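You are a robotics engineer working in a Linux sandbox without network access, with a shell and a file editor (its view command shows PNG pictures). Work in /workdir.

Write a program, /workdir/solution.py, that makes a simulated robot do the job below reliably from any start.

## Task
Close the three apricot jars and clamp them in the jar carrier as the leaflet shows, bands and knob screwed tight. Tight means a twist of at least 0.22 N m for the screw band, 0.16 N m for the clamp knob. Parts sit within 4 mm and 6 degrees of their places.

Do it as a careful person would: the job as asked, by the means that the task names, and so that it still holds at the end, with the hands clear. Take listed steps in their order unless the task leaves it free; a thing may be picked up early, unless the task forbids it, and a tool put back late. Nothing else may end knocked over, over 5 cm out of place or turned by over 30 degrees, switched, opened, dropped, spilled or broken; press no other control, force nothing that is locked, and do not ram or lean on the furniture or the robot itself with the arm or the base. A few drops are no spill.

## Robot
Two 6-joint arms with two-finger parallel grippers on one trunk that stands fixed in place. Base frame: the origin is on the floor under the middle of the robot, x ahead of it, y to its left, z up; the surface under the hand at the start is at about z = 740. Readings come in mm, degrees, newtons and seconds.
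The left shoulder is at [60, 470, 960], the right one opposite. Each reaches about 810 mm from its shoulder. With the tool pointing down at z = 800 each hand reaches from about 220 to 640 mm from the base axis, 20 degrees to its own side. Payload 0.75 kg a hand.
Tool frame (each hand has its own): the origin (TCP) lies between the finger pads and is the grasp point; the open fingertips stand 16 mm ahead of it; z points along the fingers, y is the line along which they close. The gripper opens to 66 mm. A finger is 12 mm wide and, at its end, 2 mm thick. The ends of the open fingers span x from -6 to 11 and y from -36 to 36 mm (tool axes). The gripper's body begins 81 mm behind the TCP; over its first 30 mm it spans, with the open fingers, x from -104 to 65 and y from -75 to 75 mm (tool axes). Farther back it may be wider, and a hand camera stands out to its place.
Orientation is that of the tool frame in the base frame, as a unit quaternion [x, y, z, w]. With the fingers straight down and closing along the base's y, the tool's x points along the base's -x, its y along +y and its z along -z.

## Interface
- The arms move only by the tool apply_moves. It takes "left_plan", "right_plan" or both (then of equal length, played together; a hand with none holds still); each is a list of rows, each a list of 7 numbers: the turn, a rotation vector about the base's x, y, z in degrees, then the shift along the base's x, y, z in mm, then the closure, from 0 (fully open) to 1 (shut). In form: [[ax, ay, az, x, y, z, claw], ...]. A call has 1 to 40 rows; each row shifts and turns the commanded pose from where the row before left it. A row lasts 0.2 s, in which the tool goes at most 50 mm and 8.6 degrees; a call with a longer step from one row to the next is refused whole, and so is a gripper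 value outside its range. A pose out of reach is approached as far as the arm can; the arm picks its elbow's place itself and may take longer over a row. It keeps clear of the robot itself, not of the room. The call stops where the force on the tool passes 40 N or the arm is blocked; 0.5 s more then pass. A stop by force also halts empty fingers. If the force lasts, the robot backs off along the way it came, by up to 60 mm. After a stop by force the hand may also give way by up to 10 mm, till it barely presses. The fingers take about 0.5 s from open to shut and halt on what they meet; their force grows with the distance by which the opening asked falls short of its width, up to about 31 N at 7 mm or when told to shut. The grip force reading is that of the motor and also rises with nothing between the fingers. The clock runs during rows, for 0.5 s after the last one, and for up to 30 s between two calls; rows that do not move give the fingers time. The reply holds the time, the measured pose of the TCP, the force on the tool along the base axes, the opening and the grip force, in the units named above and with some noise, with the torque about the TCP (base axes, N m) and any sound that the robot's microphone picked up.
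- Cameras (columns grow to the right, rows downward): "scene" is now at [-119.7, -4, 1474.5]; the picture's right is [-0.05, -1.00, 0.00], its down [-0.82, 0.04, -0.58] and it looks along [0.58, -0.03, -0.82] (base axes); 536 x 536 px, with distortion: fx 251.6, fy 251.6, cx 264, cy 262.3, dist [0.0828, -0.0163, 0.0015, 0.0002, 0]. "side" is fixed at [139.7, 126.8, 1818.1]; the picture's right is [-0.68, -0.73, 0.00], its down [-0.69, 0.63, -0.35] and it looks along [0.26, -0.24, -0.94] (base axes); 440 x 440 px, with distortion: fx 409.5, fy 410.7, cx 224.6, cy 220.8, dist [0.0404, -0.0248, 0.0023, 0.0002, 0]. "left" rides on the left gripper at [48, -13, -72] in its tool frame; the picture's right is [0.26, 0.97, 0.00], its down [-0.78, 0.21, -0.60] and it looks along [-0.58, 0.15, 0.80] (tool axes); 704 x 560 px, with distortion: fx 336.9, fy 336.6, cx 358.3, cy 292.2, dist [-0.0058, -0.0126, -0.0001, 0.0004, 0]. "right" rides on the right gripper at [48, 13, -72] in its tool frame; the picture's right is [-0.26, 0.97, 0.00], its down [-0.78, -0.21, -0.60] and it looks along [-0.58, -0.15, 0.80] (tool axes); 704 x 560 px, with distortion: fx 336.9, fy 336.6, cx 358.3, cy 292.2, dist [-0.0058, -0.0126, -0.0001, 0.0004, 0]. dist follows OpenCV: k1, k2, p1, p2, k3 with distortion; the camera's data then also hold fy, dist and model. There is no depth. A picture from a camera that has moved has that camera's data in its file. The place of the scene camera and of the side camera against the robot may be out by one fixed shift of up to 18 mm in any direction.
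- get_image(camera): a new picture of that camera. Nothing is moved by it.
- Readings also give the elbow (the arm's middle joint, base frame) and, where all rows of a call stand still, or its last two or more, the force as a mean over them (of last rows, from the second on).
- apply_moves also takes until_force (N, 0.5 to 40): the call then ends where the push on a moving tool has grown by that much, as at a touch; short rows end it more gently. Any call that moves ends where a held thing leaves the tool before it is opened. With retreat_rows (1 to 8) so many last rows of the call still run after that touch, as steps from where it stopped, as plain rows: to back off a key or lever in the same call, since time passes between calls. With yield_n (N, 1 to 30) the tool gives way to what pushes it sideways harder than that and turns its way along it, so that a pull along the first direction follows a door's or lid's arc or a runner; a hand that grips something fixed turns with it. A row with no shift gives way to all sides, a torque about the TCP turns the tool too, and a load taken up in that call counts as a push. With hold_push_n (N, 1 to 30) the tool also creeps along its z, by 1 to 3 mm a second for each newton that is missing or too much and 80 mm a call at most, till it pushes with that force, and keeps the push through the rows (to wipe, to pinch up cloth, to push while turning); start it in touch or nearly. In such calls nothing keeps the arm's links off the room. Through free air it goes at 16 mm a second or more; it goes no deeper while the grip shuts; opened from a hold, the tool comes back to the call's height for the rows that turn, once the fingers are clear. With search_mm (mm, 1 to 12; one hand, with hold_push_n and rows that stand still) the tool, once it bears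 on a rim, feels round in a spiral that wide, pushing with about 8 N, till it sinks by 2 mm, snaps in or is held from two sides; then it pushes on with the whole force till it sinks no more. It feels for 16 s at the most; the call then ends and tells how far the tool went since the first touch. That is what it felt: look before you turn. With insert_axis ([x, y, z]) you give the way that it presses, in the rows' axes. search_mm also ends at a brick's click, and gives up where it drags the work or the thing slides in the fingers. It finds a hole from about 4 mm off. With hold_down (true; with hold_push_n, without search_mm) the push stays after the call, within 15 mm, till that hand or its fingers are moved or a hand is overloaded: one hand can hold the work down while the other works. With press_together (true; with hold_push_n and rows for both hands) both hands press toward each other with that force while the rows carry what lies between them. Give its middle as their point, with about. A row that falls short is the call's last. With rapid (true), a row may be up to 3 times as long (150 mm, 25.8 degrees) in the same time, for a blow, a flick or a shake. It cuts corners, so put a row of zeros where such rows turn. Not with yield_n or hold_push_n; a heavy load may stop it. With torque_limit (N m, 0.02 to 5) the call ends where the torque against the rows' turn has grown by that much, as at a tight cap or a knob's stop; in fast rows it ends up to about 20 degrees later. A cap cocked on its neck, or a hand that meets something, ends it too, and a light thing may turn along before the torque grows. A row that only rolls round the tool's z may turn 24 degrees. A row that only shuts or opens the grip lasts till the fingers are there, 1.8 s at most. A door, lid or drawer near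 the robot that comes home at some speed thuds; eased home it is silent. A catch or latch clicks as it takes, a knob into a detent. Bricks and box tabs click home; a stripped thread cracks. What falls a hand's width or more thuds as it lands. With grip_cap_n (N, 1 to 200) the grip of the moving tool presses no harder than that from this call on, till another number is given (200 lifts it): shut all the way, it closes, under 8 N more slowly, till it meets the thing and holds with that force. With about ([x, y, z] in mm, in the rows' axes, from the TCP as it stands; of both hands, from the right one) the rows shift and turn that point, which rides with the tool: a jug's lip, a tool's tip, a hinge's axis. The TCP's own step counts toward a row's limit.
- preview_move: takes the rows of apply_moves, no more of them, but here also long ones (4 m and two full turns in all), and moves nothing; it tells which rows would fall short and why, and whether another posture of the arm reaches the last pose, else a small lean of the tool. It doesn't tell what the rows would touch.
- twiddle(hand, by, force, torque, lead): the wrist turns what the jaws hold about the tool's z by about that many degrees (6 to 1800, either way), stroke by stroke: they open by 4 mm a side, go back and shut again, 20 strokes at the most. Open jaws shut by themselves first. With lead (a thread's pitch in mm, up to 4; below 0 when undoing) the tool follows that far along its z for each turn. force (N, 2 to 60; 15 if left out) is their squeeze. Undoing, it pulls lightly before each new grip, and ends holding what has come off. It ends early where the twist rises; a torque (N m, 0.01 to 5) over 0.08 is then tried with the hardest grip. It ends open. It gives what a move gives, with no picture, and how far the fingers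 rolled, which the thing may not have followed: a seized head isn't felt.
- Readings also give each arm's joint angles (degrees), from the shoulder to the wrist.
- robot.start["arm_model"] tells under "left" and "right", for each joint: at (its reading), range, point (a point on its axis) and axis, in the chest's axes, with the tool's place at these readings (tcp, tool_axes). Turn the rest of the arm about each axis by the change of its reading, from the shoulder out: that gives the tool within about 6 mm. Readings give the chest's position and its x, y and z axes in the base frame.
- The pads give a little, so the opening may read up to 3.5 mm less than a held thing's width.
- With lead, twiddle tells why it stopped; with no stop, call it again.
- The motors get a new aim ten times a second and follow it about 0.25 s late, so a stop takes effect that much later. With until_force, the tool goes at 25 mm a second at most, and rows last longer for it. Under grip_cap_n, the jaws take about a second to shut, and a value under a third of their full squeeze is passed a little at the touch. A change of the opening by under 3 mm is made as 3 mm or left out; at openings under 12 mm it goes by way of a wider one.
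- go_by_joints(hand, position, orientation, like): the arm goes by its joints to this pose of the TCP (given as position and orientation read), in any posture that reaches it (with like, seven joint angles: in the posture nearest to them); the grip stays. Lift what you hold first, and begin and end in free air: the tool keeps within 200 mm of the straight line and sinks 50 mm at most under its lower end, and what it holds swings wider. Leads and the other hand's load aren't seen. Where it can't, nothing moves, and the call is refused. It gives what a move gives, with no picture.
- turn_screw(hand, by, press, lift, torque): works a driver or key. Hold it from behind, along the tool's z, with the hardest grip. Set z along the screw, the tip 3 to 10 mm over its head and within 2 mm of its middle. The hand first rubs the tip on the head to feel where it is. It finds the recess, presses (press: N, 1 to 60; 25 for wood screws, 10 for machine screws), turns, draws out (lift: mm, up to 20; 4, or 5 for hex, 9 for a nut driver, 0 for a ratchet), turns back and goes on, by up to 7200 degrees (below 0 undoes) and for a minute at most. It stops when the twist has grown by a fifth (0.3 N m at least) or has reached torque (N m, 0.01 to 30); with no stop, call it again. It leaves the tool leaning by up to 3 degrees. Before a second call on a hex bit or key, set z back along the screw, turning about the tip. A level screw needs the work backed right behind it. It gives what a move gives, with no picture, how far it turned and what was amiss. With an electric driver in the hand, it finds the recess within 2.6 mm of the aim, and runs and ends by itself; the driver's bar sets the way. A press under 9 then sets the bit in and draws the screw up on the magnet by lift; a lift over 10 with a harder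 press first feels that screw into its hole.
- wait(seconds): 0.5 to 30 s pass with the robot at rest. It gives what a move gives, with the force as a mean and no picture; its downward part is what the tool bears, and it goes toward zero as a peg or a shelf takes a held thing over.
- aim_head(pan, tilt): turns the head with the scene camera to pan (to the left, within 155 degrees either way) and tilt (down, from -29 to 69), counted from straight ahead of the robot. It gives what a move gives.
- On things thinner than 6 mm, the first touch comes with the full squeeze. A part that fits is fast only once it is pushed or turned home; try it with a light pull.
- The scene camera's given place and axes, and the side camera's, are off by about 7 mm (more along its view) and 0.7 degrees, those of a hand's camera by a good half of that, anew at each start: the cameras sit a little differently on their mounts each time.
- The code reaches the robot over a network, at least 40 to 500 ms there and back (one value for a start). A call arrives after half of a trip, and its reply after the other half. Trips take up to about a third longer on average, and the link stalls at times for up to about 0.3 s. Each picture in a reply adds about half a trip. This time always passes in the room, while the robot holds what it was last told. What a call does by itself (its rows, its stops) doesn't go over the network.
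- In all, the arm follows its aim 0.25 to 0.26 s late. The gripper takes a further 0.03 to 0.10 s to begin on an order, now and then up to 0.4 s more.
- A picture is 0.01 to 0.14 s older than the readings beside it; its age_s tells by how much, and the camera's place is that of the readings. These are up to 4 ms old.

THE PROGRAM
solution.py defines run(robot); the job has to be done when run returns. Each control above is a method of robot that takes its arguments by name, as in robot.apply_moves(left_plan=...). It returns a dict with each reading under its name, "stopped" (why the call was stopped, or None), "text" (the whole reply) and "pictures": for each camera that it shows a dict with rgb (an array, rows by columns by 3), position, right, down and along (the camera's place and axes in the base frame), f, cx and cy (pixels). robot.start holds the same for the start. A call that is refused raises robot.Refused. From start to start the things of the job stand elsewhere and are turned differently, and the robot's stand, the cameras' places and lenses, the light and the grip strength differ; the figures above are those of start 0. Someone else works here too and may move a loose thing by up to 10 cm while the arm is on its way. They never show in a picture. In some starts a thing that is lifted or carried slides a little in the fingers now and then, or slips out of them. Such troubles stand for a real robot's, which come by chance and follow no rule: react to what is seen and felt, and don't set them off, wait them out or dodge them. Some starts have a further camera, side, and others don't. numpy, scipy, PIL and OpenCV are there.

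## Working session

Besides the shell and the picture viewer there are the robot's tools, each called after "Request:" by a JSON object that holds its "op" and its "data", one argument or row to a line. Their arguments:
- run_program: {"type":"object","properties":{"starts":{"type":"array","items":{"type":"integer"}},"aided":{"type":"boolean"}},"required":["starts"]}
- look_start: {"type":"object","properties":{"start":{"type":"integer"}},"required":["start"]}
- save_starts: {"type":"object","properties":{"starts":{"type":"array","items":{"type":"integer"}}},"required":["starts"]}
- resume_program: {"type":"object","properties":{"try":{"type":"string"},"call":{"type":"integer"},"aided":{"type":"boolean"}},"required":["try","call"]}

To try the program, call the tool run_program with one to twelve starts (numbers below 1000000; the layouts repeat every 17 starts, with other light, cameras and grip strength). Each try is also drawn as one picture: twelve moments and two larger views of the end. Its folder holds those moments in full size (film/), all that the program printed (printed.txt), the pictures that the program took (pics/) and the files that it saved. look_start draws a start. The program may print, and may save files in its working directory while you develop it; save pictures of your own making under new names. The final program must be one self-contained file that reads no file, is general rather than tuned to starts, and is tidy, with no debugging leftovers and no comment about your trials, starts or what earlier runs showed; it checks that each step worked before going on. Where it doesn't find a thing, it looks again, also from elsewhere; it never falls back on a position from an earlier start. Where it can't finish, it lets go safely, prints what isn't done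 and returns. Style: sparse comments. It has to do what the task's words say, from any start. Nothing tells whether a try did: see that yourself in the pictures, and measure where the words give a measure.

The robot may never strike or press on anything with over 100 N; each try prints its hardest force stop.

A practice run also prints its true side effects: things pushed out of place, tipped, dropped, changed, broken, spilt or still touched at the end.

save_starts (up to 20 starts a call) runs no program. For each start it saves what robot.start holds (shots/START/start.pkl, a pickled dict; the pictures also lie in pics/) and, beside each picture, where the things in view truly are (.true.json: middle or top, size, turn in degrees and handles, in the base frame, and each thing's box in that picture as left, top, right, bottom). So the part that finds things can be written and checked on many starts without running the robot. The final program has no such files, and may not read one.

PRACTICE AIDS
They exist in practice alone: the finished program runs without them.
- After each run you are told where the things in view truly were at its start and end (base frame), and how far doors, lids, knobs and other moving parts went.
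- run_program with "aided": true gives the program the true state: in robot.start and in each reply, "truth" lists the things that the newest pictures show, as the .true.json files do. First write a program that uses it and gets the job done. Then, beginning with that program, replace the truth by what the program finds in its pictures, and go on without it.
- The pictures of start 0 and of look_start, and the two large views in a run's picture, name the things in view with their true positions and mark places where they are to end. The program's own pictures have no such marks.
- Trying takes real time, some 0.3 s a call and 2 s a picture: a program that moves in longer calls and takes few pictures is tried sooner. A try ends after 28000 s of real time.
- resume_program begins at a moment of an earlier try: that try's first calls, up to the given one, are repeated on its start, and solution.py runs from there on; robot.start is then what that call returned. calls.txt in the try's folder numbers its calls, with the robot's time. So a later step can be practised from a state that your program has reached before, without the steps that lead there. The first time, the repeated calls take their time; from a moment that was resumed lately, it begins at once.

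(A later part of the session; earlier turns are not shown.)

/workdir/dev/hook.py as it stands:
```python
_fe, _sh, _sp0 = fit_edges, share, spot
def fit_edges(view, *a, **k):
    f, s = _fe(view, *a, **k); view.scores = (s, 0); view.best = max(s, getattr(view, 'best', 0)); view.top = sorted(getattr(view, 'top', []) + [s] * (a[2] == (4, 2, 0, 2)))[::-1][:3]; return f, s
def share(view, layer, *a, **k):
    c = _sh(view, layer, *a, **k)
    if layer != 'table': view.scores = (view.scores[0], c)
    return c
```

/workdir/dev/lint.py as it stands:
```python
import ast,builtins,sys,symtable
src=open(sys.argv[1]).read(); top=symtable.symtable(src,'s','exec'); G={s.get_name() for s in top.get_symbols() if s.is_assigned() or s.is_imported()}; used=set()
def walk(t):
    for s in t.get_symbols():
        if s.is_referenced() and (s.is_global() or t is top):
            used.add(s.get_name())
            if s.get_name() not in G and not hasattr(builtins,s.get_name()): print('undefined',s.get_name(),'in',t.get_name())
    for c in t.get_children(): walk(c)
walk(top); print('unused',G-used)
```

Request:
{"op": "run_program", "data": {
  "starts": [126,127,128,129,130,131,132,133,134,135,136,137]
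}}

```text
start 126: the program ran to its end; ended at 1702 s after 976 calls; force stops 0; side effects: none; picture: runs/066_start126/film.png
truly, at the start (base frame, mm): jar carrier middle [373.0, 74.0, 806.0], turned -170.0 degrees; apricot jar middle [584.0, -99.0, 785.0], turned 145.0 degrees; sealing lid middle [364.0, -316.0, 746.0], turned -46.0 degrees; apricot jar middle [520.0, 427.0, 785.0], turned -141.0 degrees; sealing lid middle [505.0, -258.0, 746.0], turned 54.0 degrees; apricot jar middle [401.0, 225.0, 785.0], turned 77.0 degrees; sealing lid middle [523.0, -476.0, 746.0], turned -85.0 degrees; clamp star middle [650.0, 139.0, 748.0], turned -177.0 degrees; screw band middle [389.0, -95.0, 750.0], turned 171.0 degrees; screw band middle [636.0, -243.0, 750.0], turned 153.0 degrees; screw band middle [529.0, -386.0, 750.0], turned 160.0 degrees; clamp knob middle [315.0, -166.0, 754.0], turned 117.0 degrees
truly, at the end (base frame, mm): jar carrier middle [305.0, 0.0, 806.0], turned 149.0 degrees; apricot jar middle [279.0, -44.0, 793.0], turned 161.0 degrees; sealing lid middle [356.0, -2.0, 838.0], turned -78.0 degrees; apricot jar middle [279.0, 45.0, 793.0], turned 161.0 degrees; sealing lid middle [279.0, -43.0, 838.0], turned 86.0 degrees; apricot jar middle [357.0, -1.0, 793.0], turned 109.0 degrees; sealing lid middle [280.0, 45.0, 838.0], turned 34.0 degrees; clamp star middle [297.0, -13.0, 856.0], turned 150.0 degrees; screw band middle [279.0, 45.0, 838.0], turned 114.0 degrees; screw band middle [279.0, -44.0, 838.0], turned 57.0 degrees; screw band middle [357.0, -1.0, 838.0], turned 15.0 degrees; clamp knob middle [305.0, 0.0, 879.0], turned 135.0 degrees
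The jars are closed and clamped.

start 127: the program ran to its end; ended at 1631 s after 951 calls; force stops 0; side effects: none; picture: runs/066_start127/film.png
truly, at the start (base frame, mm): jar carrier middle [593.0, 33.0, 806.0], turned -142.0 degrees; apricot jar middle [314.0, 398.0, 785.0], turned -154.0 degrees; sealing lid middle [428.0, -4.0, 746.0], turned 1.0 degrees; apricot jar middle [489.0, 201.0, 785.0], turned -90.0 degrees; sealing lid middle [414.0, 86.0, 746.0], turned 103.0 degrees; apricot jar middle [422.0, 407.0, 785.0], turned 135.0 degrees; sealing lid middle [400.0, -127.0, 746.0], turned 38.0 degrees; clamp star middle [641.0, 268.0, 748.0], turned -180.0 degrees; screw band middle [611.0, -371.0, 750.0], turned 139.0 degrees; screw band middle [503.0, -281.0, 750.0], turned 162.0 degrees; screw band middle [587.0, -274.0, 750.0], turned -175.0 degrees; clamp knob middle [415.0, -269.0, 754.0], turned -139.0 degrees
truly, at the end (base frame, mm): jar carrier middle [303.0, -1.0, 806.0], turned 151.0 degrees; apricot jar middle [355.0, -1.0, 793.0], turned -140.0 degrees; sealing lid middle [355.0, -1.0, 838.0], turned -53.0 degrees; apricot jar middle [278.0, -46.0, 793.0], turned 172.0 degrees; sealing lid middle [277.0, 44.0, 838.0], turned 92.0 degrees; apricot jar middle [277.0, 43.0, 793.0], turned 84.0 degrees; sealing lid middle [279.0, -46.0, 838.0], turned 48.0 degrees; clamp star middle [295.0, -15.0, 856.0], turned 151.0 degrees; screw band middle [277.0, 43.0, 838.0], turned 120.0 degrees; screw band middle [355.0, -1.0, 838.0], turned 8.0 degrees; screw band middle [278.0, -46.0, 838.0], turned 91.0 degrees; clamp knob middle [303.0, -1.0, 879.0], turned -100.0 degrees
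The jars are closed and clamped.

start 128: the program ran to its end; ended at 2213 s after 1084 calls; force stops 0; side effects: none; picture: runs/066_start128/film.png
truly, at the start (base frame, mm): jar carrier middle [411.0, -68.0, 806.0], turned -27.0 degrees; apricot jar middle [353.0, 124.0, 785.0], turned -165.0 degrees; sealing lid middle [350.0, -298.0, 746.0], turned 171.0 degrees; apricot jar middle [479.0, 254.0, 785.0], turned -126.0 degrees; sealing lid middle [607.0, -121.0, 746.0], turned -73.0 degrees; apricot jar middle [636.0, 367.0, 785.0], turned -74.0 degrees; sealing lid middle [693.0, -230.0, 746.0], turned -155.0 degrees; clamp star middle [662.0, 127.0, 748.0], turned 89.0 degrees; screw band middle [623.0, -334.0, 750.0], turned -109.0 degrees; screw band middle [515.0, -360.0, 750.0], turned -29.0 degrees; screw band middle [626.0, -455.0, 750.0], turned 89.0 degrees; clamp knob middle [506.0, -228.0, 754.0], turned -112.0 degrees
truly, at the end (base frame, mm): jar carrier middle [300.0, -1.0, 806.0], turned 29.0 degrees; apricot jar middle [352.0, -1.0, 793.0], turned -141.0 degrees; sealing lid middle [352.0, 0.0, 838.0], turned 115.0 degrees; apricot jar middle [275.0, 44.0, 793.0], turned -168.0 degrees; sealing lid middle [275.0, 44.0, 838.0], turned 6.0 degrees; apricot jar middle [273.0, -45.0, 793.0], turned 164.0 degrees; sealing lid middle [272.0, -45.0, 838.0], turned -127.0 degrees; clamp star middle [291.0, 13.0, 856.0], turned 29.0 degrees; screw band middle [273.0, -45.0, 838.0], turned 159.0 degrees; screw band middle [352.0, -1.0, 838.0], turned 163.0 degrees; screw band middle [275.0, 44.0, 838.0], turned 73.0 degrees; clamp knob middle [300.0, -1.0, 879.0], turned -85.0 degrees
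setting on jar 3: the jar is not where it was
The jars are closed and clamped.

start 129: the program ran to its end; ended at 1958 s after 997 calls; force stops 0; side effects: none; picture: runs/066_start129/film.png
truly, at the start (base frame, mm): jar carrier middle [477.0, -185.0, 806.0], turned 27.0 degrees; apricot jar middle [433.0, 23.0, 785.0], turned 83.0 degrees; sealing lid middle [284.0, -346.0, 746.0], turned -36.0 degrees; apricot jar middle [493.0, 243.0, 785.0], turned 31.0 degrees; sealing lid middle [605.0, -565.0, 746.0], turned -82.0 degrees; apricot jar middle [398.0, 130.0, 785.0], turned 137.0 degrees; sealing lid middle [701.0, -182.0, 746.0], turned 22.0 degrees; clamp star middle [569.0, 77.0, 748.0], turned -89.0 degrees; screw band middle [559.0, -421.0, 750.0], turned -8.0 degrees; screw band middle [296.0, -480.0, 750.0], turned -124.0 degrees; screw band middle [679.0, -380.0, 750.0], turned 179.0 degrees; clamp knob middle [726.0, -285.0, 754.0], turned 99.0 degrees
truly, at the end (base frame, mm): jar carrier middle [304.0, -1.0, 806.0], turned 31.0 degrees; apricot jar middle [356.0, -1.0, 793.0], turned 128.0 degrees; sealing lid middle [356.0, 0.0, 838.0], turned -71.0 degrees; apricot jar middle [279.0, -46.0, 793.0], turned -75.0 degrees; sealing lid middle [277.0, 43.0, 838.0], turned 42.0 degrees; apricot jar middle [277.0, 43.0, 793.0], turned 116.0 degrees; sealing lid middle [279.0, -46.0, 838.0], turned 36.0 degrees; clamp star middle [319.0, 0.0, 856.0], turned -87.0 degrees; screw band middle [277.0, 43.0, 838.0], turned -28.0 degrees; screw band middle [356.0, -1.0, 838.0], turned 105.0 degrees; screw band middle [279.0, -46.0, 838.0], turned 82.0 degrees; clamp knob middle [304.0, -1.0, 879.0], turned 152.0 degrees
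The jars are closed and clamped.

start 130: the program ran to its end; ended at 1826 s after 1022 calls; force stops 0; side effects: none; picture: runs/066_start130/film.png
truly, at the start (base frame, mm): jar carrier middle [370.0, -37.0, 806.0], turned -1.0 degrees; apricot jar middle [310.0, 117.0, 785.0], turned -105.0 degrees; sealing lid middle [572.0, -172.0, 746.0], turned 144.0 degrees; apricot jar middle [451.0, 306.0, 785.0], turned 177.0 degrees; sealing lid middle [454.0, -594.0, 746.0], turned -112.0 degrees; apricot jar middle [656.0, -72.0, 785.0], turned 136.0 degrees; sealing lid middle [651.0, -184.0, 746.0], turned 66.0 degrees; clamp star middle [579.0, 113.0, 748.0], turned -152.0 degrees; screw band middle [497.0, -261.0, 750.0], turned 29.0 degrees; screw band middle [599.0, -347.0, 750.0], turned -89.0 degrees; screw band middle [670.0, -268.0, 750.0], turned -15.0 degrees; clamp knob middle [486.0, -493.0, 754.0], turned -31.0 degrees
truly, at the end (base frame, mm): jar carrier middle [304.0, -5.0, 806.0], turned 31.0 degrees; apricot jar middle [356.0, -5.0, 793.0], turned -61.0 degrees; sealing lid middle [277.0, 40.0, 838.0], turned -128.0 degrees; apricot jar middle [278.0, 40.0, 793.0], turned 143.0 degrees; sealing lid middle [356.0, -4.0, 838.0], turned -106.0 degrees; apricot jar middle [278.0, -50.0, 793.0], turned 161.0 degrees; sealing lid middle [278.0, -50.0, 838.0], turned 103.0 degrees; clamp star middle [296.0, -19.0, 856.0], turned 151.0 degrees; screw band middle [356.0, -5.0, 838.0], turned -140.0 degrees; screw band middle [278.0, 40.0, 838.0], turned -112.0 degrees; screw band middle [278.0, -50.0, 838.0], turned -105.0 degrees; clamp knob middle [304.0, -5.0, 879.0], turned -75.0 degrees
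The jars are closed and clamped.

start 131: the program ran to its end; ended at 842 s after 475 calls; force stops 0; side effects: none; picture: runs/066_start131/film.png
truly, at the start (base frame, mm): jar carrier middle [454.0, -11.0, 806.0], turned -87.0 degrees; apricot jar middle [409.0, 164.0, 785.0], turned 122.0 degrees; sealing lid middle [425.0, -349.0, 746.0], turned 48.0 degrees; apricot jar middle [399.0, 316.0, 785.0], turned -79.0 degrees; sealing lid middle [512.0, -163.0, 746.0], turned 47.0 degrees; apricot jar middle [469.0, 400.0, 785.0], turned 171.0 degrees; sealing lid middle [364.0, -169.0, 746.0], turned -64.0 degrees; clamp star middle [581.0, 237.0, 748.0], turned 103.0 degrees; screw band middle [671.0, -348.0, 750.0], turned -25.0 degrees; screw band middle [469.0, -248.0, 750.0], turned -111.0 degrees; screw band middle [582.0, -321.0, 750.0], turned 153.0 degrees; clamp knob middle [587.0, -238.0, 754.0], turned -166.0 degrees
truly, at the end (base frame, mm): jar carrier middle [308.0, 1.0, 806.0], turned -90.0 degrees; apricot jar middle [378.0, 98.0, 768.0], turned -165.0 degrees; sealing lid middle [425.0, -349.0, 746.0], turned 48.0 degrees; apricot jar middle [360.0, 0.0, 793.0], turned -54.0 degrees; sealing lid middle [512.0, -163.0, 746.0], turned 47.0 degrees; apricot jar middle [281.0, 45.0, 793.0], turned 120.0 degrees; sealing lid middle [364.0, -169.0, 746.0], turned -64.0 degrees; clamp star middle [581.0, 237.0, 748.0], turned 103.0 degrees; screw band middle [671.0, -348.0, 750.0], turned -25.0 degrees; screw band middle [469.0, -248.0, 750.0], turned -111.0 degrees; screw band middle [582.0, -321.0, 750.0], turned 153.0 degrees; clamp knob middle [587.0, -238.0, 754.0], turned -166.0 degrees
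setting on jar 3: the left arm was stopped in row 7 (left hand): the held thing left the tool
setting on jar 3: there is no room around the fallen jar
setting on jar 3: there is no room around the fallen jar
setting on jar 3: there is no room around the fallen jar
setting on jar 3: there is no room around the fallen jar
setting on jar 3: there is no room around the fallen jar
Not done: setting on jar 3, setting on lid 1, setting on lid 2, setting on lid 3, setting on band 1, setting on band 2, setting on band 3, tightening band 1, tightening band 2, tightening band 3, setting on the star, setting on the knob, tightening the knob

start 132: the program ran to its end; ended at 1694 s after 977 calls; force stops 0; side effects: none; picture: runs/066_start132/film.png
truly, at the start (base frame, mm): jar carrier middle [574.0, 80.0, 806.0], turned -78.0 degrees; apricot jar middle [375.0, 134.0, 785.0], turned 30.0 degrees; sealing lid middle [426.0, 236.0, 746.0], turned -154.0 degrees; apricot jar middle [260.0, 304.0, 785.0], turned -6.0 degrees; sealing lid middle [652.0, -87.0, 746.0], turned -68.0 degrees; apricot jar middle [535.0, 578.0, 785.0], turned -50.0 degrees; sealing lid middle [690.0, -174.0, 746.0], turned 169.0 degrees; clamp star middle [647.0, 342.0, 748.0], turned -5.0 degrees; screw band middle [314.0, -294.0, 750.0], turned 20.0 degrees; screw band middle [546.0, -218.0, 750.0], turned -178.0 degrees; screw band middle [407.0, -92.0, 750.0], turned 99.0 degrees; clamp knob middle [536.0, -354.0, 754.0], turned -89.0 degrees
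truly, at the end (base frame, mm): jar carrier middle [302.0, 4.0, 806.0], turned -90.0 degrees; apricot jar middle [277.0, 49.0, 793.0], turned 12.0 degrees; sealing lid middle [354.0, 4.0, 838.0], turned -129.0 degrees; apricot jar middle [354.0, 3.0, 793.0], turned 23.0 degrees; sealing lid middle [278.0, -40.0, 838.0], turned -70.0 degrees; apricot jar middle [277.0, -40.0, 793.0], turned 168.0 degrees; sealing lid middle [277.0, 49.0, 838.0], turned -99.0 degrees; clamp star middle [319.0, 4.0, 856.0], turned -90.0 degrees; screw band middle [354.0, 3.0, 838.0], turned -150.0 degrees; screw band middle [277.0, -40.0, 838.0], turned 66.0 degrees; screw band middle [277.0, 49.0, 838.0], turned 100.0 degrees; clamp knob middle [302.0, 4.0, 879.0], turned -33.0 degrees
The jars are closed and clamped.

start 133: the program ran to its end; ended at 1669 s after 977 calls; force stops 0; side effects: none; picture: runs/066_start133/film.png
truly, at the start (base frame, mm): jar carrier middle [559.0, -11.0, 806.0], turned -103.0 degrees; apricot jar middle [391.0, -85.0, 785.0], turned -47.0 degrees; sealing lid middle [499.0, -173.0, 746.0], turned 112.0 degrees; apricot jar middle [589.0, 389.0, 785.0], turned -162.0 degrees; sealing lid middle [544.0, -261.0, 746.0], turned -89.0 degrees; apricot jar middle [320.0, 151.0, 785.0], turned 135.0 degrees; sealing lid middle [544.0, -496.0, 746.0], turned 141.0 degrees; clamp star middle [529.0, 229.0, 748.0], turned -107.0 degrees; screw band middle [692.0, -323.0, 750.0], turned -67.0 degrees; screw band middle [394.0, -326.0, 750.0], turned -10.0 degrees; screw band middle [673.0, -201.0, 750.0], turned 99.0 degrees; clamp knob middle [575.0, -200.0, 754.0], turned 83.0 degrees
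truly, at the end (base frame, mm): jar carrier middle [306.0, 0.0, 806.0], turned -91.0 degrees; apricot jar middle [280.0, 44.0, 793.0], turned 18.0 degrees; sealing lid middle [359.0, -2.0, 838.0], turned 77.0 degrees; apricot jar middle [279.0, -45.0, 793.0], turned 69.0 degrees; sealing lid middle [280.0, -44.0, 838.0], turned -72.0 degrees; apricot jar middle [358.0, -2.0, 793.0], turned -178.0 degrees; sealing lid middle [281.0, 43.0, 838.0], turned -102.0 degrees; clamp star middle [322.0, -1.0, 856.0], turned -90.0 degrees; screw band middle [280.0, 44.0, 838.0], turned -95.0 degrees; screw band middle [358.0, -2.0, 838.0], turned -166.0 degrees; screw band middle [279.0, -45.0, 838.0], turned -12.0 degrees; clamp knob middle [306.0, 0.0, 879.0], turned 79.0 degrees
The jars are closed and clamped.

start 134: the program ran to its end; ended at 2142 s after 1136 calls; force stops 0; side effects: none; picture: runs/066_start134/film.png
truly, at the start (base frame, mm): jar carrier middle [523.0, 38.0, 806.0], turned -96.0 degrees; apricot jar middle [356.0, 238.0, 785.0], turned -41.0 degrees; sealing lid middle [585.0, -249.0, 746.0], turned 97.0 degrees; apricot jar middle [403.0, 387.0, 785.0], turned -146.0 degrees; sealing lid middle [345.0, 34.0, 746.0], turned 98.0 degrees; apricot jar middle [392.0, 502.0, 785.0], turned 45.0 degrees; sealing lid middle [584.0, -349.0, 746.0], turned -75.0 degrees; clamp star middle [560.0, 291.0, 748.0], turned -88.0 degrees; screw band middle [598.0, -149.0, 750.0], turned 10.0 degrees; screw band middle [425.0, -180.0, 750.0], turned 156.0 degrees; screw band middle [368.0, -346.0, 750.0], turned -63.0 degrees; clamp knob middle [675.0, -104.0, 754.0], turned 118.0 degrees
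truly, at the end (base frame, mm): jar carrier middle [303.0, -4.0, 806.0], turned -91.0 degrees; apricot jar middle [276.0, -47.0, 793.0], turned -124.0 degrees; sealing lid middle [277.0, -48.0, 838.0], turned 133.0 degrees; apricot jar middle [277.0, 41.0, 793.0], turned 163.0 degrees; sealing lid middle [356.0, -5.0, 838.0], turned 153.0 degrees; apricot jar middle [356.0, -5.0, 793.0], turned 39.0 degrees; sealing lid middle [277.0, 41.0, 838.0], turned 27.0 degrees; clamp star middle [319.0, -4.0, 856.0], turned -92.0 degrees; screw band middle [276.0, -47.0, 838.0], turned -88.0 degrees; screw band middle [277.0, 41.0, 838.0], turned 112.0 degrees; screw band middle [356.0, -5.0, 838.0], turned 147.0 degrees; clamp knob middle [303.0, -4.0, 879.0], turned 165.0 degrees
setting up the carrier: the carrier moved while it was measured
The jars are closed and clamped.

start 135: the program ran to its end; ended at 1740 s after 988 calls; force stops 0; side effects: none; picture: runs/066_start135/film.png
truly, at the start (base frame, mm): jar carrier middle [392.0, 41.0, 806.0], turned 31.0 degrees; apricot jar middle [648.0, 174.0, 785.0], turned 48.0 degrees; sealing lid middle [647.0, -217.0, 746.0], turned 65.0 degrees; apricot jar middle [470.0, 274.0, 785.0], turned 1.0 degrees; sealing lid middle [647.0, -336.0, 746.0], turned -169.0 degrees; apricot jar middle [265.0, 211.0, 785.0], turned 169.0 degrees; sealing lid middle [346.0, -147.0, 746.0], turned 161.0 degrees; clamp star middle [563.0, 442.0, 748.0], turned 31.0 degrees; screw band middle [324.0, -276.0, 750.0], turned -166.0 degrees; screw band middle [414.0, -274.0, 750.0], turned -62.0 degrees; screw band middle [602.0, -103.0, 750.0], turned 162.0 degrees; clamp knob middle [550.0, 21.0, 754.0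], turned -1.0 degrees
truly, at the end (base frame, mm): jar carrier middle [298.0, 3.0, 806.0], turned 30.0 degrees; apricot jar middle [272.0, -42.0, 793.0], turned -48.0 degrees; sealing lid middle [273.0, -42.0, 838.0], turned 96.0 degrees; apricot jar middle [271.0, 47.0, 793.0], turned -38.0 degrees; sealing lid middle [271.0, 47.0, 838.0], turned -72.0 degrees; apricot jar middle [349.0, 2.0, 793.0], turned -143.0 degrees; sealing lid middle [350.0, 2.0, 838.0], turned 115.0 degrees; clamp star middle [289.0, 16.0, 856.0], turned 30.0 degrees; screw band middle [349.0, 2.0, 838.0], turned 29.0 degrees; screw band middle [271.0, 47.0, 838.0], turned -110.0 degrees; screw band middle [272.0, -42.0, 838.0], turned 53.0 degrees; clamp knob middle [298.0, 3.0, 879.0], turned -15.0 degrees
The jars are closed and clamped.

start 136: the program ran to its end; ended at 1679 s after 955 calls; force stops 0; side effects: none; picture: runs/066_start136/film.png
truly, at the start (base frame, mm): jar carrier middle [488.0, -92.0, 806.0], turned -84.0 degrees; apricot jar middle [564.0, -260.0, 785.0], turned -97.0 degrees; sealing lid middle [640.0, -57.0, 746.0], turned -25.0 degrees; apricot jar middle [448.0, 80.0, 785.0], turned -76.0 degrees; sealing lid middle [265.0, -424.0, 746.0], turned -162.0 degrees; apricot jar middle [380.0, 371.0, 785.0], turned 120.0 degrees; sealing lid middle [738.0, -309.0, 746.0], turned 24.0 degrees; clamp star middle [528.0, 243.0, 748.0], turned 94.0 degrees; screw band middle [475.0, -589.0, 750.0], turned -55.0 degrees; screw band middle [331.0, -330.0, 750.0], turned 1.0 degrees; screw band middle [543.0, -344.0, 750.0], turned -71.0 degrees; clamp knob middle [454.0, -346.0, 754.0], turned -42.0 degrees
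truly, at the end (base frame, mm): jar carrier middle [306.0, -2.0, 806.0], turned -90.0 degrees; apricot jar middle [279.0, 43.0, 793.0], turned -4.0 degrees; sealing lid middle [279.0, -47.0, 838.0], turned -3.0 degrees; apricot jar middle [279.0, -47.0, 793.0], turned -155.0 degrees; sealing lid middle [356.0, -3.0, 838.0], turned -176.0 degrees; apricot jar middle [357.0, -3.0, 793.0], turned 134.0 degrees; sealing lid middle [279.0, 44.0, 838.0], turned 125.0 degrees; clamp star middle [297.0, 12.0, 856.0], turned 30.0 degrees; screw band middle [279.0, 43.0, 838.0], turned -48.0 degrees; screw band middle [357.0, -3.0, 838.0], turned -155.0 degrees; screw band middle [279.0, -47.0, 838.0], turned -157.0 degrees; clamp knob middle [306.0, -2.0, 879.0], turned 7.0 degrees
The jars are closed and clamped.

start 137: the program ran to its end; ended at 1705 s after 965 calls; force stops 0; side effects: none; picture: runs/066_start137/film.png
truly, at the start (base frame, mm): jar carrier middle [381.0, 81.0, 806.0], turned 179.0 degrees; apricot jar middle [601.0, 226.0, 785.0], turned 12.0 degrees; sealing lid middle [315.0, -170.0, 746.0], turned -38.0 degrees; apricot jar middle [589.0, 130.0, 785.0], turned 116.0 degrees; sealing lid middle [436.0, -132.0, 746.0], turned 67.0 degrees; apricot jar middle [313.0, 347.0, 785.0], turned -158.0 degrees; sealing lid middle [455.0, -387.0, 746.0], turned -39.0 degrees; clamp star middle [546.0, 546.0, 748.0], turned -45.0 degrees; screw band middle [564.0, 42.0, 750.0], turned 89.0 degrees; screw band middle [582.0, -99.0, 750.0], turned 81.0 degrees; screw band middle [555.0, -250.0, 750.0], turned 28.0 degrees; clamp knob middle [689.0, 196.0, 754.0], turned 178.0 degrees
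truly, at the end (base frame, mm): jar carrier middle [304.0, 0.0, 806.0], turned 149.0 degrees; apricot jar middle [278.0, 45.0, 793.0], turned -22.0 degrees; sealing lid middle [357.0, 0.0, 838.0], turned -92.0 degrees; apricot jar middle [278.0, -43.0, 793.0], turned 27.0 degrees; sealing lid middle [279.0, -44.0, 838.0], turned 83.0 degrees; apricot jar middle [356.0, -1.0, 793.0], turned -140.0 degrees; sealing lid middle [279.0, 45.0, 838.0], turned 63.0 degrees; clamp star middle [320.0, 0.0, 856.0], turned -90.0 degrees; screw band middle [278.0, -43.0, 838.0], turned -128.0 degrees; screw band middle [278.0, 45.0, 838.0], turned 33.0 degrees; screw band middle [356.0, -1.0, 838.0], turned -127.0 degrees; clamp knob middle [304.0, 0.0, 879.0], turned 147.0 degrees
The jars are closed and clamped.
```

```bash
cd /workdir; ls; wc -l solution.py src/*.py; cmp <(cat old/src_066/*.py) <(cat src/*.py) && echo same; ls runs/066_start131; cat runs/066_start131/printed.txt
```

```text
dev
old
out.txt
pics
runs
shots
shots.pkl
solution.py
src
start0
tmp
  1638 solution.py
   204 src/a_geom.py
   271 src/b_rig.py
    75 src/c_dots.py
   413 src/d_sight.py
   120 src/e_plan.py
   555 src/f_job.py
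  3276 total
same
calls.txt
film
film.png
pics
printed.txt
solution.py
setting on jar 3: the left arm was stopped in row 7 (left hand): the held thing left the tool
setting on jar 3: there is no room around the fallen jar
setting on jar 3: there is no room around the fallen jar
setting on jar 3: there is no room around the fallen jar
setting on jar 3: there is no room around the fallen jar
setting on jar 3: there is no room around the fallen jar
Not done: setting on jar 3, setting on lid 1, setting on lid 2, setting on lid 3, setting on band 1, setting on band 2, setting on band 3, tightening band 1, tightening band 2, tightening band 3, setting on the star, setting on the knob, tightening the knob
```

```bash
cd /workdir; cat dev/mk.sh; cat solution.py | sed -n 1,420p
```

```text
mk() { cat src/[a-f]_*.py "$@" > solution.py; }
res() { printf "\nRESUME = pickle.load(open('/workdir/runs/$1/state_$2.pkl', 'rb')); RESUME['call'] = $2; RESUME['count'] = ${3:-99}\n" >> solution.py; }
mkdev() { mk dev/log.py dev/hook.py dev/wrap.py; echo "CAP = ${1:-3200}" >> solution.py; python dev/lint.py solution.py; }
res2() { printf "\nRESUME = pickle.load(open('/workdir/runs/$1/cal.pkl', 'rb')); RESUME.update(call=$2, name='$3', count=$4, carrier=upright([$5, TABLE]), fitted=[(k, w) for k in ('jar', 'lid', 'band') for w in range(3)][:$6]); $7\n" >> solution.py; }
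"""Closes three jars and clamps them in their carrier.

The hand cameras find the parts by their colours and outlines, and the dots in the carrier's wells calibrate the arms.
The carrier is brought between the arms and filled in the leaflet's order; one hand holds a jar while the other screws.
"""
from collections import namedtuple
from functools import lru_cache

import cv2
import numpy as np
from scipy import ndimage
from scipy.optimize import least_squares
from scipy.spatial import cKDTree
from scipy.spatial.transform import Rotation

HANDS = ('left', 'right')
UP = np.array([0., 0., 1.])
TABLE = 740.

# In mm. grip is the TCP's height over the foot; bodies are upright cylinders (radius, height).
Shape = namedtuple('Shape', 'count radius height grip width opening bodies')
SHAPES = {
    'carrier': Shape(1, 88, 132, 120, 7.5, 28, [(88, 24), (5, 132)]),
    'jar': Shape(3, 28, 90, 66, 54.7, 66, [(28, 90)]),
    'fallen jar': Shape(3, 50, 56, 33, 54.7, 66, [(54, 56)]),
    'lid': Shape(3, 22.5, 13, 20, 43.9, 62, [(23, 13)]),
    'flipped lid': Shape(3, 22.5, 13, 17.5, 43.9, 62, [(23, 13)]),
    'band': Shape(3, 27, 20, 20, 52.4, 66, [(27, 20)]),
    'star': Shape(1, 80, 16, 21, 22.3, 42, [(80, 3), (12, 16)]),
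    'knob': Shape(1, 18, 28, 26, 34.3, 54, [(18, 28)]),
}
SEAT = {'jar': 8, 'lid': 92, 'band': 88, 'star': 108, 'knob': 124.5}    # the foot's height in the full carrier
HEAVY = {'carrier': 530, 'jar': 570, 'fallen jar': 570}    # how far an arm is best stretched with them
WELL_OFFSET = 52.
Thing = namedtuple('Thing', 'kind frame')


def turn(vector):
    return Rotation.from_rotvec(vector, degrees=True).as_matrix()


def turn_of(matrix):
    return Rotation.from_matrix(matrix).as_rotvec(degrees=True)


def pose(rotation=np.eye(3), place=(0, 0, 0)):
    result = np.eye(4)
    result[:3, :3], result[:3, 3] = rotation, place
    return result


def shifted(frame, by):
    return pose(frame[:3, :3], frame[:3, 3] + by)


def raised(frame, height):
    return shifted(frame, UP * max(height - frame[2, 3], 0))


def difference(frame, other):
    return np.r_[(frame - other)[:3, 3], turn_of(frame[:3, :3] @ other[:3, :3].T)]


def apply(frame, points):
    return np.asarray(points, float) @ frame[:3, :3].T + frame[:3, 3]


def heading(angle):
    angle = np.radians(angle)
    return np.stack([np.cos(angle), np.sin(angle), 0 * angle], -1)


def box(*spans, step=6):
    grids = [np.linspace(low, high, int(np.ceil((high - low) / step)) + 1) for low, high in spans]
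    return np.stack(np.meshgrid(*grids), -1).reshape(-1, 3)


def bearing(vector):
    return np.degrees(np.arctan2(vector[1], vector[0]))


def wrap(angle, period=360.):
    return (angle + period / 2) % period - period / 2


def flat(vector):
    return np.linalg.norm(np.asarray(vector)[..., :2], axis=-1)


def upright(place, yaw=0.):
    return pose(turn(UP * yaw), place)


def yaw_of(frame):
    return bearing(frame[:3, 0])


def on_table(frame):
    return upright([*frame[:2, 3], TABLE], yaw_of(frame))


def tilt_of(frame):
    return np.degrees(np.arccos(min(frame[2, 2], 1)))


def gap(frame, other):
    return flat((frame - other)[:3, 3])


def downward(yaw, lean=0.):
    """Tool axes with the camera looking toward yaw and the fingers leaning that way."""
    return turn(UP * yaw) @ turn([0, 180 - lean, 0])


def carry_height(kind=None):
    return TABLE + {'carrier': 235, 'jar': 218}.get(kind, 190)


class Arm:
    """An arm's kinematics, with joint angles counted about +z and +y, and its calibrated errors."""

    def __init__(self, start, side):
        model = start['arm_model'][side]
        self.joints = [j for j, axis in enumerate(model['axis']) if any(axis)]
        at, limits, points, axes = (np.array(model[key], float)[self.joints]
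                                    for key in ('at', 'range', 'point', 'axis'))
        self.signs = np.where([1, 0, 0, 1, 0, 1], np.sign(axes[0, 2]), 1)
        self.low, self.high = limits.T + np.outer([1, -1], [7, 1, 5, 7, 3, 7])
        self.shoulder = points[1] + start['chest position']
        upper = points[2] - points[1]
        self.kink = bearing([upper[2], upper @ heading(at[0] * self.signs[0])]) - at[1]
        self.upper, self.fore, self.hand = map(np.linalg.norm, (upper, points[4] - points[2], model['tcp'] - points[4]))
        read = pose(Rotation.from_quat(start[side + '_orientation']).as_matrix(), start[side + '_position'])
        self.mount = np.linalg.inv(read) @ camera_pose(start['pictures'][side])
        self.error = np.zeros(12)

    def tool(self, angles):
        swing, lift, bend = angles[:3]
        forearm = Rotation.from_euler('ZY', [swing, lift + bend], degrees=True)
        axes = (forearm * Rotation.from_euler('ZYZ', angles[3:], degrees=True)).as_matrix()
        slope = np.radians(lift + self.kink)
        elbow = self.shoulder + self.upper * (np.sin(slope) * heading(swing) + np.cos(slope) * UP)
        return pose(axes, elbow + self.fore * forearm.apply(UP) + self.hand * axes[:, 2])

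    def jacobian(self, angles):
        """The tool's shift and turn for a degree of each joint."""
        tool = self.tool(angles)
        return np.array([difference(self.tool(angles + nudge), tool) for nudge in .01 * np.eye(6)]).T / .01

    def stretch(self, goal):
        return np.linalg.norm(goal[:3, 3] - self.hand * goal[:3, 2] - self.shoulder)

    def solve(self, goal, like=np.zeros(6)):
        wrist, span = goal[:3, 3] - self.hand * goal[:3, 2] - self.shoulder, self.stretch(goal)
        swing, slope = bearing(wrist), bearing([wrist[2], flat(wrist)])
        above, below = (np.degrees(np.arccos(np.clip((near ** 2 + span ** 2 - far ** 2) / (2 * near * span), -1, 1)))
                        for near, far in ((self.upper, self.fore), (self.fore, self.upper)))
        local = Rotation.from_euler('ZY', [swing, slope + below], degrees=True).as_matrix().T @ goal[:3, :3]
        twist = like[3] + wrap(bearing(local[:, 2]) - like[3], 180)
        local = turn(-UP * twist) @ local
        return np.array([swing, slope - above - self.kink, above + below + self.kink, twist,
                         bearing([local[2, 2], local[0, 2]]), bearing([local[1, 1], local[1, 0]])])

    def reaches(self, goal, like=np.zeros(6), limit=590):
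        angles = self.solve(goal, like)
        return self.stretch(goal) < limit and np.all((self.low < angles) & (angles < self.high))

    def camera(self, angles, read, error=None):
        """The true pose of the hand's camera, from the pose that is read."""
        error = self.error if error is None else error
        bend = self.tool(angles + error[:6]) @ np.linalg.inv(self.tool(angles))
        return bend @ read @ pose(turn(error[6:9]), error[9:])


def camera_pose(picture):
    axes = np.array([picture['right'], picture['down'], picture['along']], float).T
    return pose(Rotation.from_matrix(axes).as_matrix(), picture['position'])


class View:
    """A picture with its lens and the pose of its camera."""

    def __init__(self, picture):
        self.rgb = np.asarray(picture['rgb'])
        self.read = self.pose = camera_pose(picture)
        self.lens = np.array([[picture['f'], 0, picture['cx']],
                              [0, picture.get('fy', picture['f']), picture['cy']], [0, 0, 1.]])
        self.dist = np.array(picture.get('dist', np.zeros(5)), float)

    def project(self, points, frame=None):
        frame = self.pose if frame is None else frame
        local = (np.asarray(points, float) - frame[:3, 3]) @ frame[:3, :3]
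        x, y = np.moveaxis(np.clip(local[..., :2] / np.maximum(local[..., 2:], 1), -1.6, 1.6), -1, 0)
        k1, k2, p1, p2, k3 = self.dist
        r = x * x + y * y
        gain = 1 + r * (k1 + r * (k2 + r * k3))
        bent = np.stack([x * gain + 2 * p1 * x * y + p2 * (r + 2 * x * x),
                         y * gain + 2 * p2 * x * y + p1 * (r + 2 * y * y)], -1)
        return bent * np.diag(self.lens)[:2] + self.lens[:2, 2]

    def on_plane(self, pixels, z):
        rays = cv2.undistortPoints(np.asarray(pixels, float).reshape(-1, 1, 2), self.lens, self.dist)[:, 0]
        rays = np.c_[rays, np.ones(len(rays))] @ self.pose[:3, :3].T
        return self.pose[:3, 3] + rays * ((z - self.pose[2, 3]) / np.minimum(rays[:, 2:], -1e-3))


STIFFNESS = np.array([.75, 4.6, 4., 1.36, .65, .18])    # N m a degree
ROLL = np.eye(6)[5]
EMPTY = 3    # shut fingers that are less far apart hold nothing


class Trouble(Exception):
    """A step did not work."""


class Stopped(Trouble):
    """A move ended early."""


class Link:
    """The robot and its newest readings."""

    def __init__(self, robot):
        self.robot, self.state = robot, robot.start

    def call(self, name, **arguments):
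        try:
            self.state = getattr(self.robot, name)(**arguments)
        except self.robot.Refused as refusal:
            raise Trouble(f'{name} was refused: {refusal}') from None
        return self.state

    def look(self, camera):
        return View(self.robot.get_image(camera=camera)['pictures'][camera])


class Hand:
    """An arm that is moved and read in true coordinates.

    Its soft joints come to rest short of their command, by an amount that depends on the way
    they last turned. The command is tracked here and leads each joint by that amount.
    """

    def __init__(self, link, side):
        self.link, self.side = link, side
        self.arm = Arm(link.state, side)
        self.sign = np.sign(self.arm.shoulder[1])
        self.claw = 0.
        self.command = self.angles
        self.sag = np.zeros(6)
        self.load = None    # the thing held, with its frame in the tool's
        self.parked, self.unsure = False, False

    def reading(self, name):
        return np.array(self.link.state[f'{self.side}_{name}'])

    @property
    def angles(self):
        read = pose(Rotation.from_quat(self.reading('orientation')).as_matrix(), self.reading('position'))
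        angles = self.reading('joint angles')[self.arm.joints] * self.arm.signs
        weighted = np.r_[self.arm.jacobian(angles), np.eye(6)]
        miss = np.r_[difference(read, self.arm.tool(angles)), np.zeros(6)]
        return angles + np.linalg.lstsq(weighted, miss, rcond=None)[0]

    @property
    def tool(self):
        return self.arm.tool(self.angles + self.arm.error[:6])

    @property
    def width(self):
        return float(self.reading('gripper_width'))

    @property
    def twist(self):
        return -float(self.reading('moment') @ self.tool[:3, 2])

    @property
    def cruise(self):
        """The height at which the hand and its load pass over everything."""
        if not self.load:
            return carry_height()
        kind, grip = self.load
        return carry_height(kind) + max(-self.tool[2, :3] @ grip[:3, 3] - SHAPES[kind].grip, 0)

    @property
    def speed(self):
        return 35. if not self.load else 15. if self.load.kind == 'carrier' else 25.

    def look(self):
        view, arm = self.link.look(self.side), self.arm
        view.side, view.width = self.side, self.width
        view.angles = self.reading('joint angles')[arm.joints] * arm.signs
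        return self.placed(view)

    def placed(self, view):
        """The view with the true poses of its camera and the tool."""
        arm = self.arm
        view.pose = arm.camera(view.angles, view.read)
        view.tool = view.pose @ np.linalg.inv(arm.mount @ pose(turn(arm.error[6:9]), arm.error[9:]))
        return view

    def lag(self, angles, way):
        """How far the command leads joints that turn down (-1), stand (0) or turn up (1)."""
        lever = np.sin(np.radians([angles[1] + self.arm.kink, angles[1] + angles[2]])) @ [.76, .52]
        middle = np.array([0, -.1 - 1.08 * lever, -.47, 0, 0, 0]) + self.sag
        return middle + way * np.array([.12, .1 + .78 * lever, .39, .18, .17, .19])

    def learn(self, rates, wanted):
        self.sag = np.clip(self.sag + rates * np.clip(wanted - self.angles, -.8, .8), -1.2, 1.2)

    def send(self, commands, rest=1, **options):
        rows, last = [], self.arm.tool(self.command)
        for command in commands:
            aim = self.arm.tool(command)
            step = np.r_[turn_of(aim[:3, :3] @ last[:3, :3].T), (aim - last)[:3, 3]]
            count = int(max(np.linalg.norm(step[:3]) / 8.4, np.linalg.norm(step[3:]) / 48)) + 1
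            rows += [[*map(float, step / count), self.claw]] * count
            last, self.command = aim, command
        rows += [[0.] * 6 + [self.claw]] * rest
        self.parked = False
        for first in range(0, len(rows), 40):
            reply = self.link.call('apply_moves', **{self.side + '_plan': rows[first:first + 40]}, **options)
            if reply['stopped'] or 'out of reach' in reply['text']:
                self.command = self.angles + self.lag(self.angles, 0) + ROLL * self.twist / STIFFNESS
                self.unsure = True
                if not reply['stopped']:
                    return
                raise Stopped(f'the {self.side} arm was {reply["stopped"].split(";")[0]}')

    def path(self, start, goal, speed):
        """True joint angles along an arc about the shoulder, with a gentle start and end."""
        arm = self.arm
        end = arm.solve(goal, start)
        ends = np.array([arm.tool(start)[:3, 3], goal[:3, 3]]) - arm.shoulder
        polar = np.c_[bearing(ends.T), flat(ends), ends[:, 2]]
        count = int(max(np.linalg.norm(ends[1] - ends[0]) / speed, np.abs(end - start).max() / 6)) + 1
        singular = start[4] * end[4] < 0 or min(abs(start[4]), abs(end[4])) < 12    # the wrist is about straight
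        for part in np.arange(1, count + 1) / count:
            part = (part + part * part * (3 - 2 * part)) / 2
            like, (azimuth, radius, height) = start + part * (end - start), polar[0] + part * (polar[1] - polar[0])
            between = pose(arm.tool(like)[:3, :3], arm.shoulder + radius * heading(azimuth) + height * UP)
            yield like if singular or arm.stretch(between) > 597 else arm.solve(between, like)

    def move(self, *goals, speed=35., free=True):
        offsets, commands, way = self.arm.error[:6], [], np.zeros(6)
        last = self.angles + offsets
        for goal in goals:
            if not self.arm.reaches(goal, last, 599):
                raise Trouble(f'the {self.side} arm does not reach {goal[:3, 3].round()}')
            for angles in self.path(last, goal, speed):
                way = np.where(np.abs(angles - last) > .03, np.sign(angles - last), way)
                commands.append(angles - offsets + self.lag(angles, way))
                last = angles
        self.send(commands)
        if free:
            self.learn(.5 * np.abs(way), last - offsets)

    def nudge(self, goal, free=True):
        """A small step; shoulder and elbow, which stick, are left standing where the other joints will do."""
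        start = self.angles
        angles = start + self.arm.error[:6]
        weights = np.array([1, 1, .5, 1.2, 1.2, .5])
        jacobian = weights[:, None] * self.arm.jacobian(angles)
        miss, options = weights * difference(goal, self.arm.tool(angles)), []
        for shoulder, elbow in ((0, 0), (1, 0), (1, 1)):
            step = np.linalg.lstsq(jacobian * [1, shoulder, elbow, 1, 1, 1], miss, rcond=.015)[0]
            options.append((np.sum((jacobian @ step - miss) ** 2) + .3 * shoulder + .5 * elbow, list(step)))
        step = np.array(min(options)[1])
        way = np.sign(step) * (np.abs(step) > .03)
        self.send([start + part * step + self.lag(angles, way) for part in (.1, .4, .7, 1)])
        if free:
            self.learn(.25 * np.abs(way), start + step)

    def miss(self, goal):
        return difference(goal, self.tool)

    def settle(self, goal, side=.5, height=1.5, angle=.7):
        """Nudges the hand to the goal; the longer that takes, the wider the bounds get."""
        for count in range(14):
            miss, ease = self.miss(goal), max(count - 3, 0) / 6
            if flat(miss) < side + ease and abs(miss[2]) < height + ease and np.linalg.norm(miss[3:]) < angle + ease:
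                return
            if np.abs(miss).max() < (6 if count < 4 else 9):
                self.nudge(goal)
            elif count < 4:
                self.move(goal, speed=12.)
        if np.abs(self.miss(goal)).max() > 4:
            raise Trouble(f'the {self.side} hand does not get to its place')

    def lower(self, goal):
        """Small steps down until the goal or a touch; tells how high above the goal it ended."""
        stalls = 0
        while stalls < 2 and (height := -self.miss(goal)[2]) > .7:
            try:
                self.nudge(shifted(goal, UP * (max(height - 3.5, -1) - 2.5 * stalls)), free=False)
            except Stopped:
                if self.width < EMPTY:
                    raise
            stalls = stalls + 1 if height + self.miss(goal)[2] < .7 else 0
        return -self.miss(goal)[2]

    def wiggle(self):
        start = self.bearing_down(4)
        self.send([start + ROLL * angle for angle in (0, 6, 0, -6, 0)])

    def highest(self, goal, height):
        """The goal raised to the height, or as near to it as the arm reaches."""
        while height > goal[2, 3] and not self.arm.reaches(raised(goal, height), self.angles, 596):
            height -= 3
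        return raised(goal, height)

    def over(self, goal):
        return self.highest(goal, self.cruise)

    def rise(self):
        if self.tool[2, 3] < self.cruise - 15:
            first = self.highest(self.tool, min(self.tool[2, 3] + 25, self.cruise))
            self.move(first, self.over(self.tool), speed=self.speed * .7)
        if self.unsure:
            self.jump(shifted(self.tool, 3 * UP), self.angles)
```

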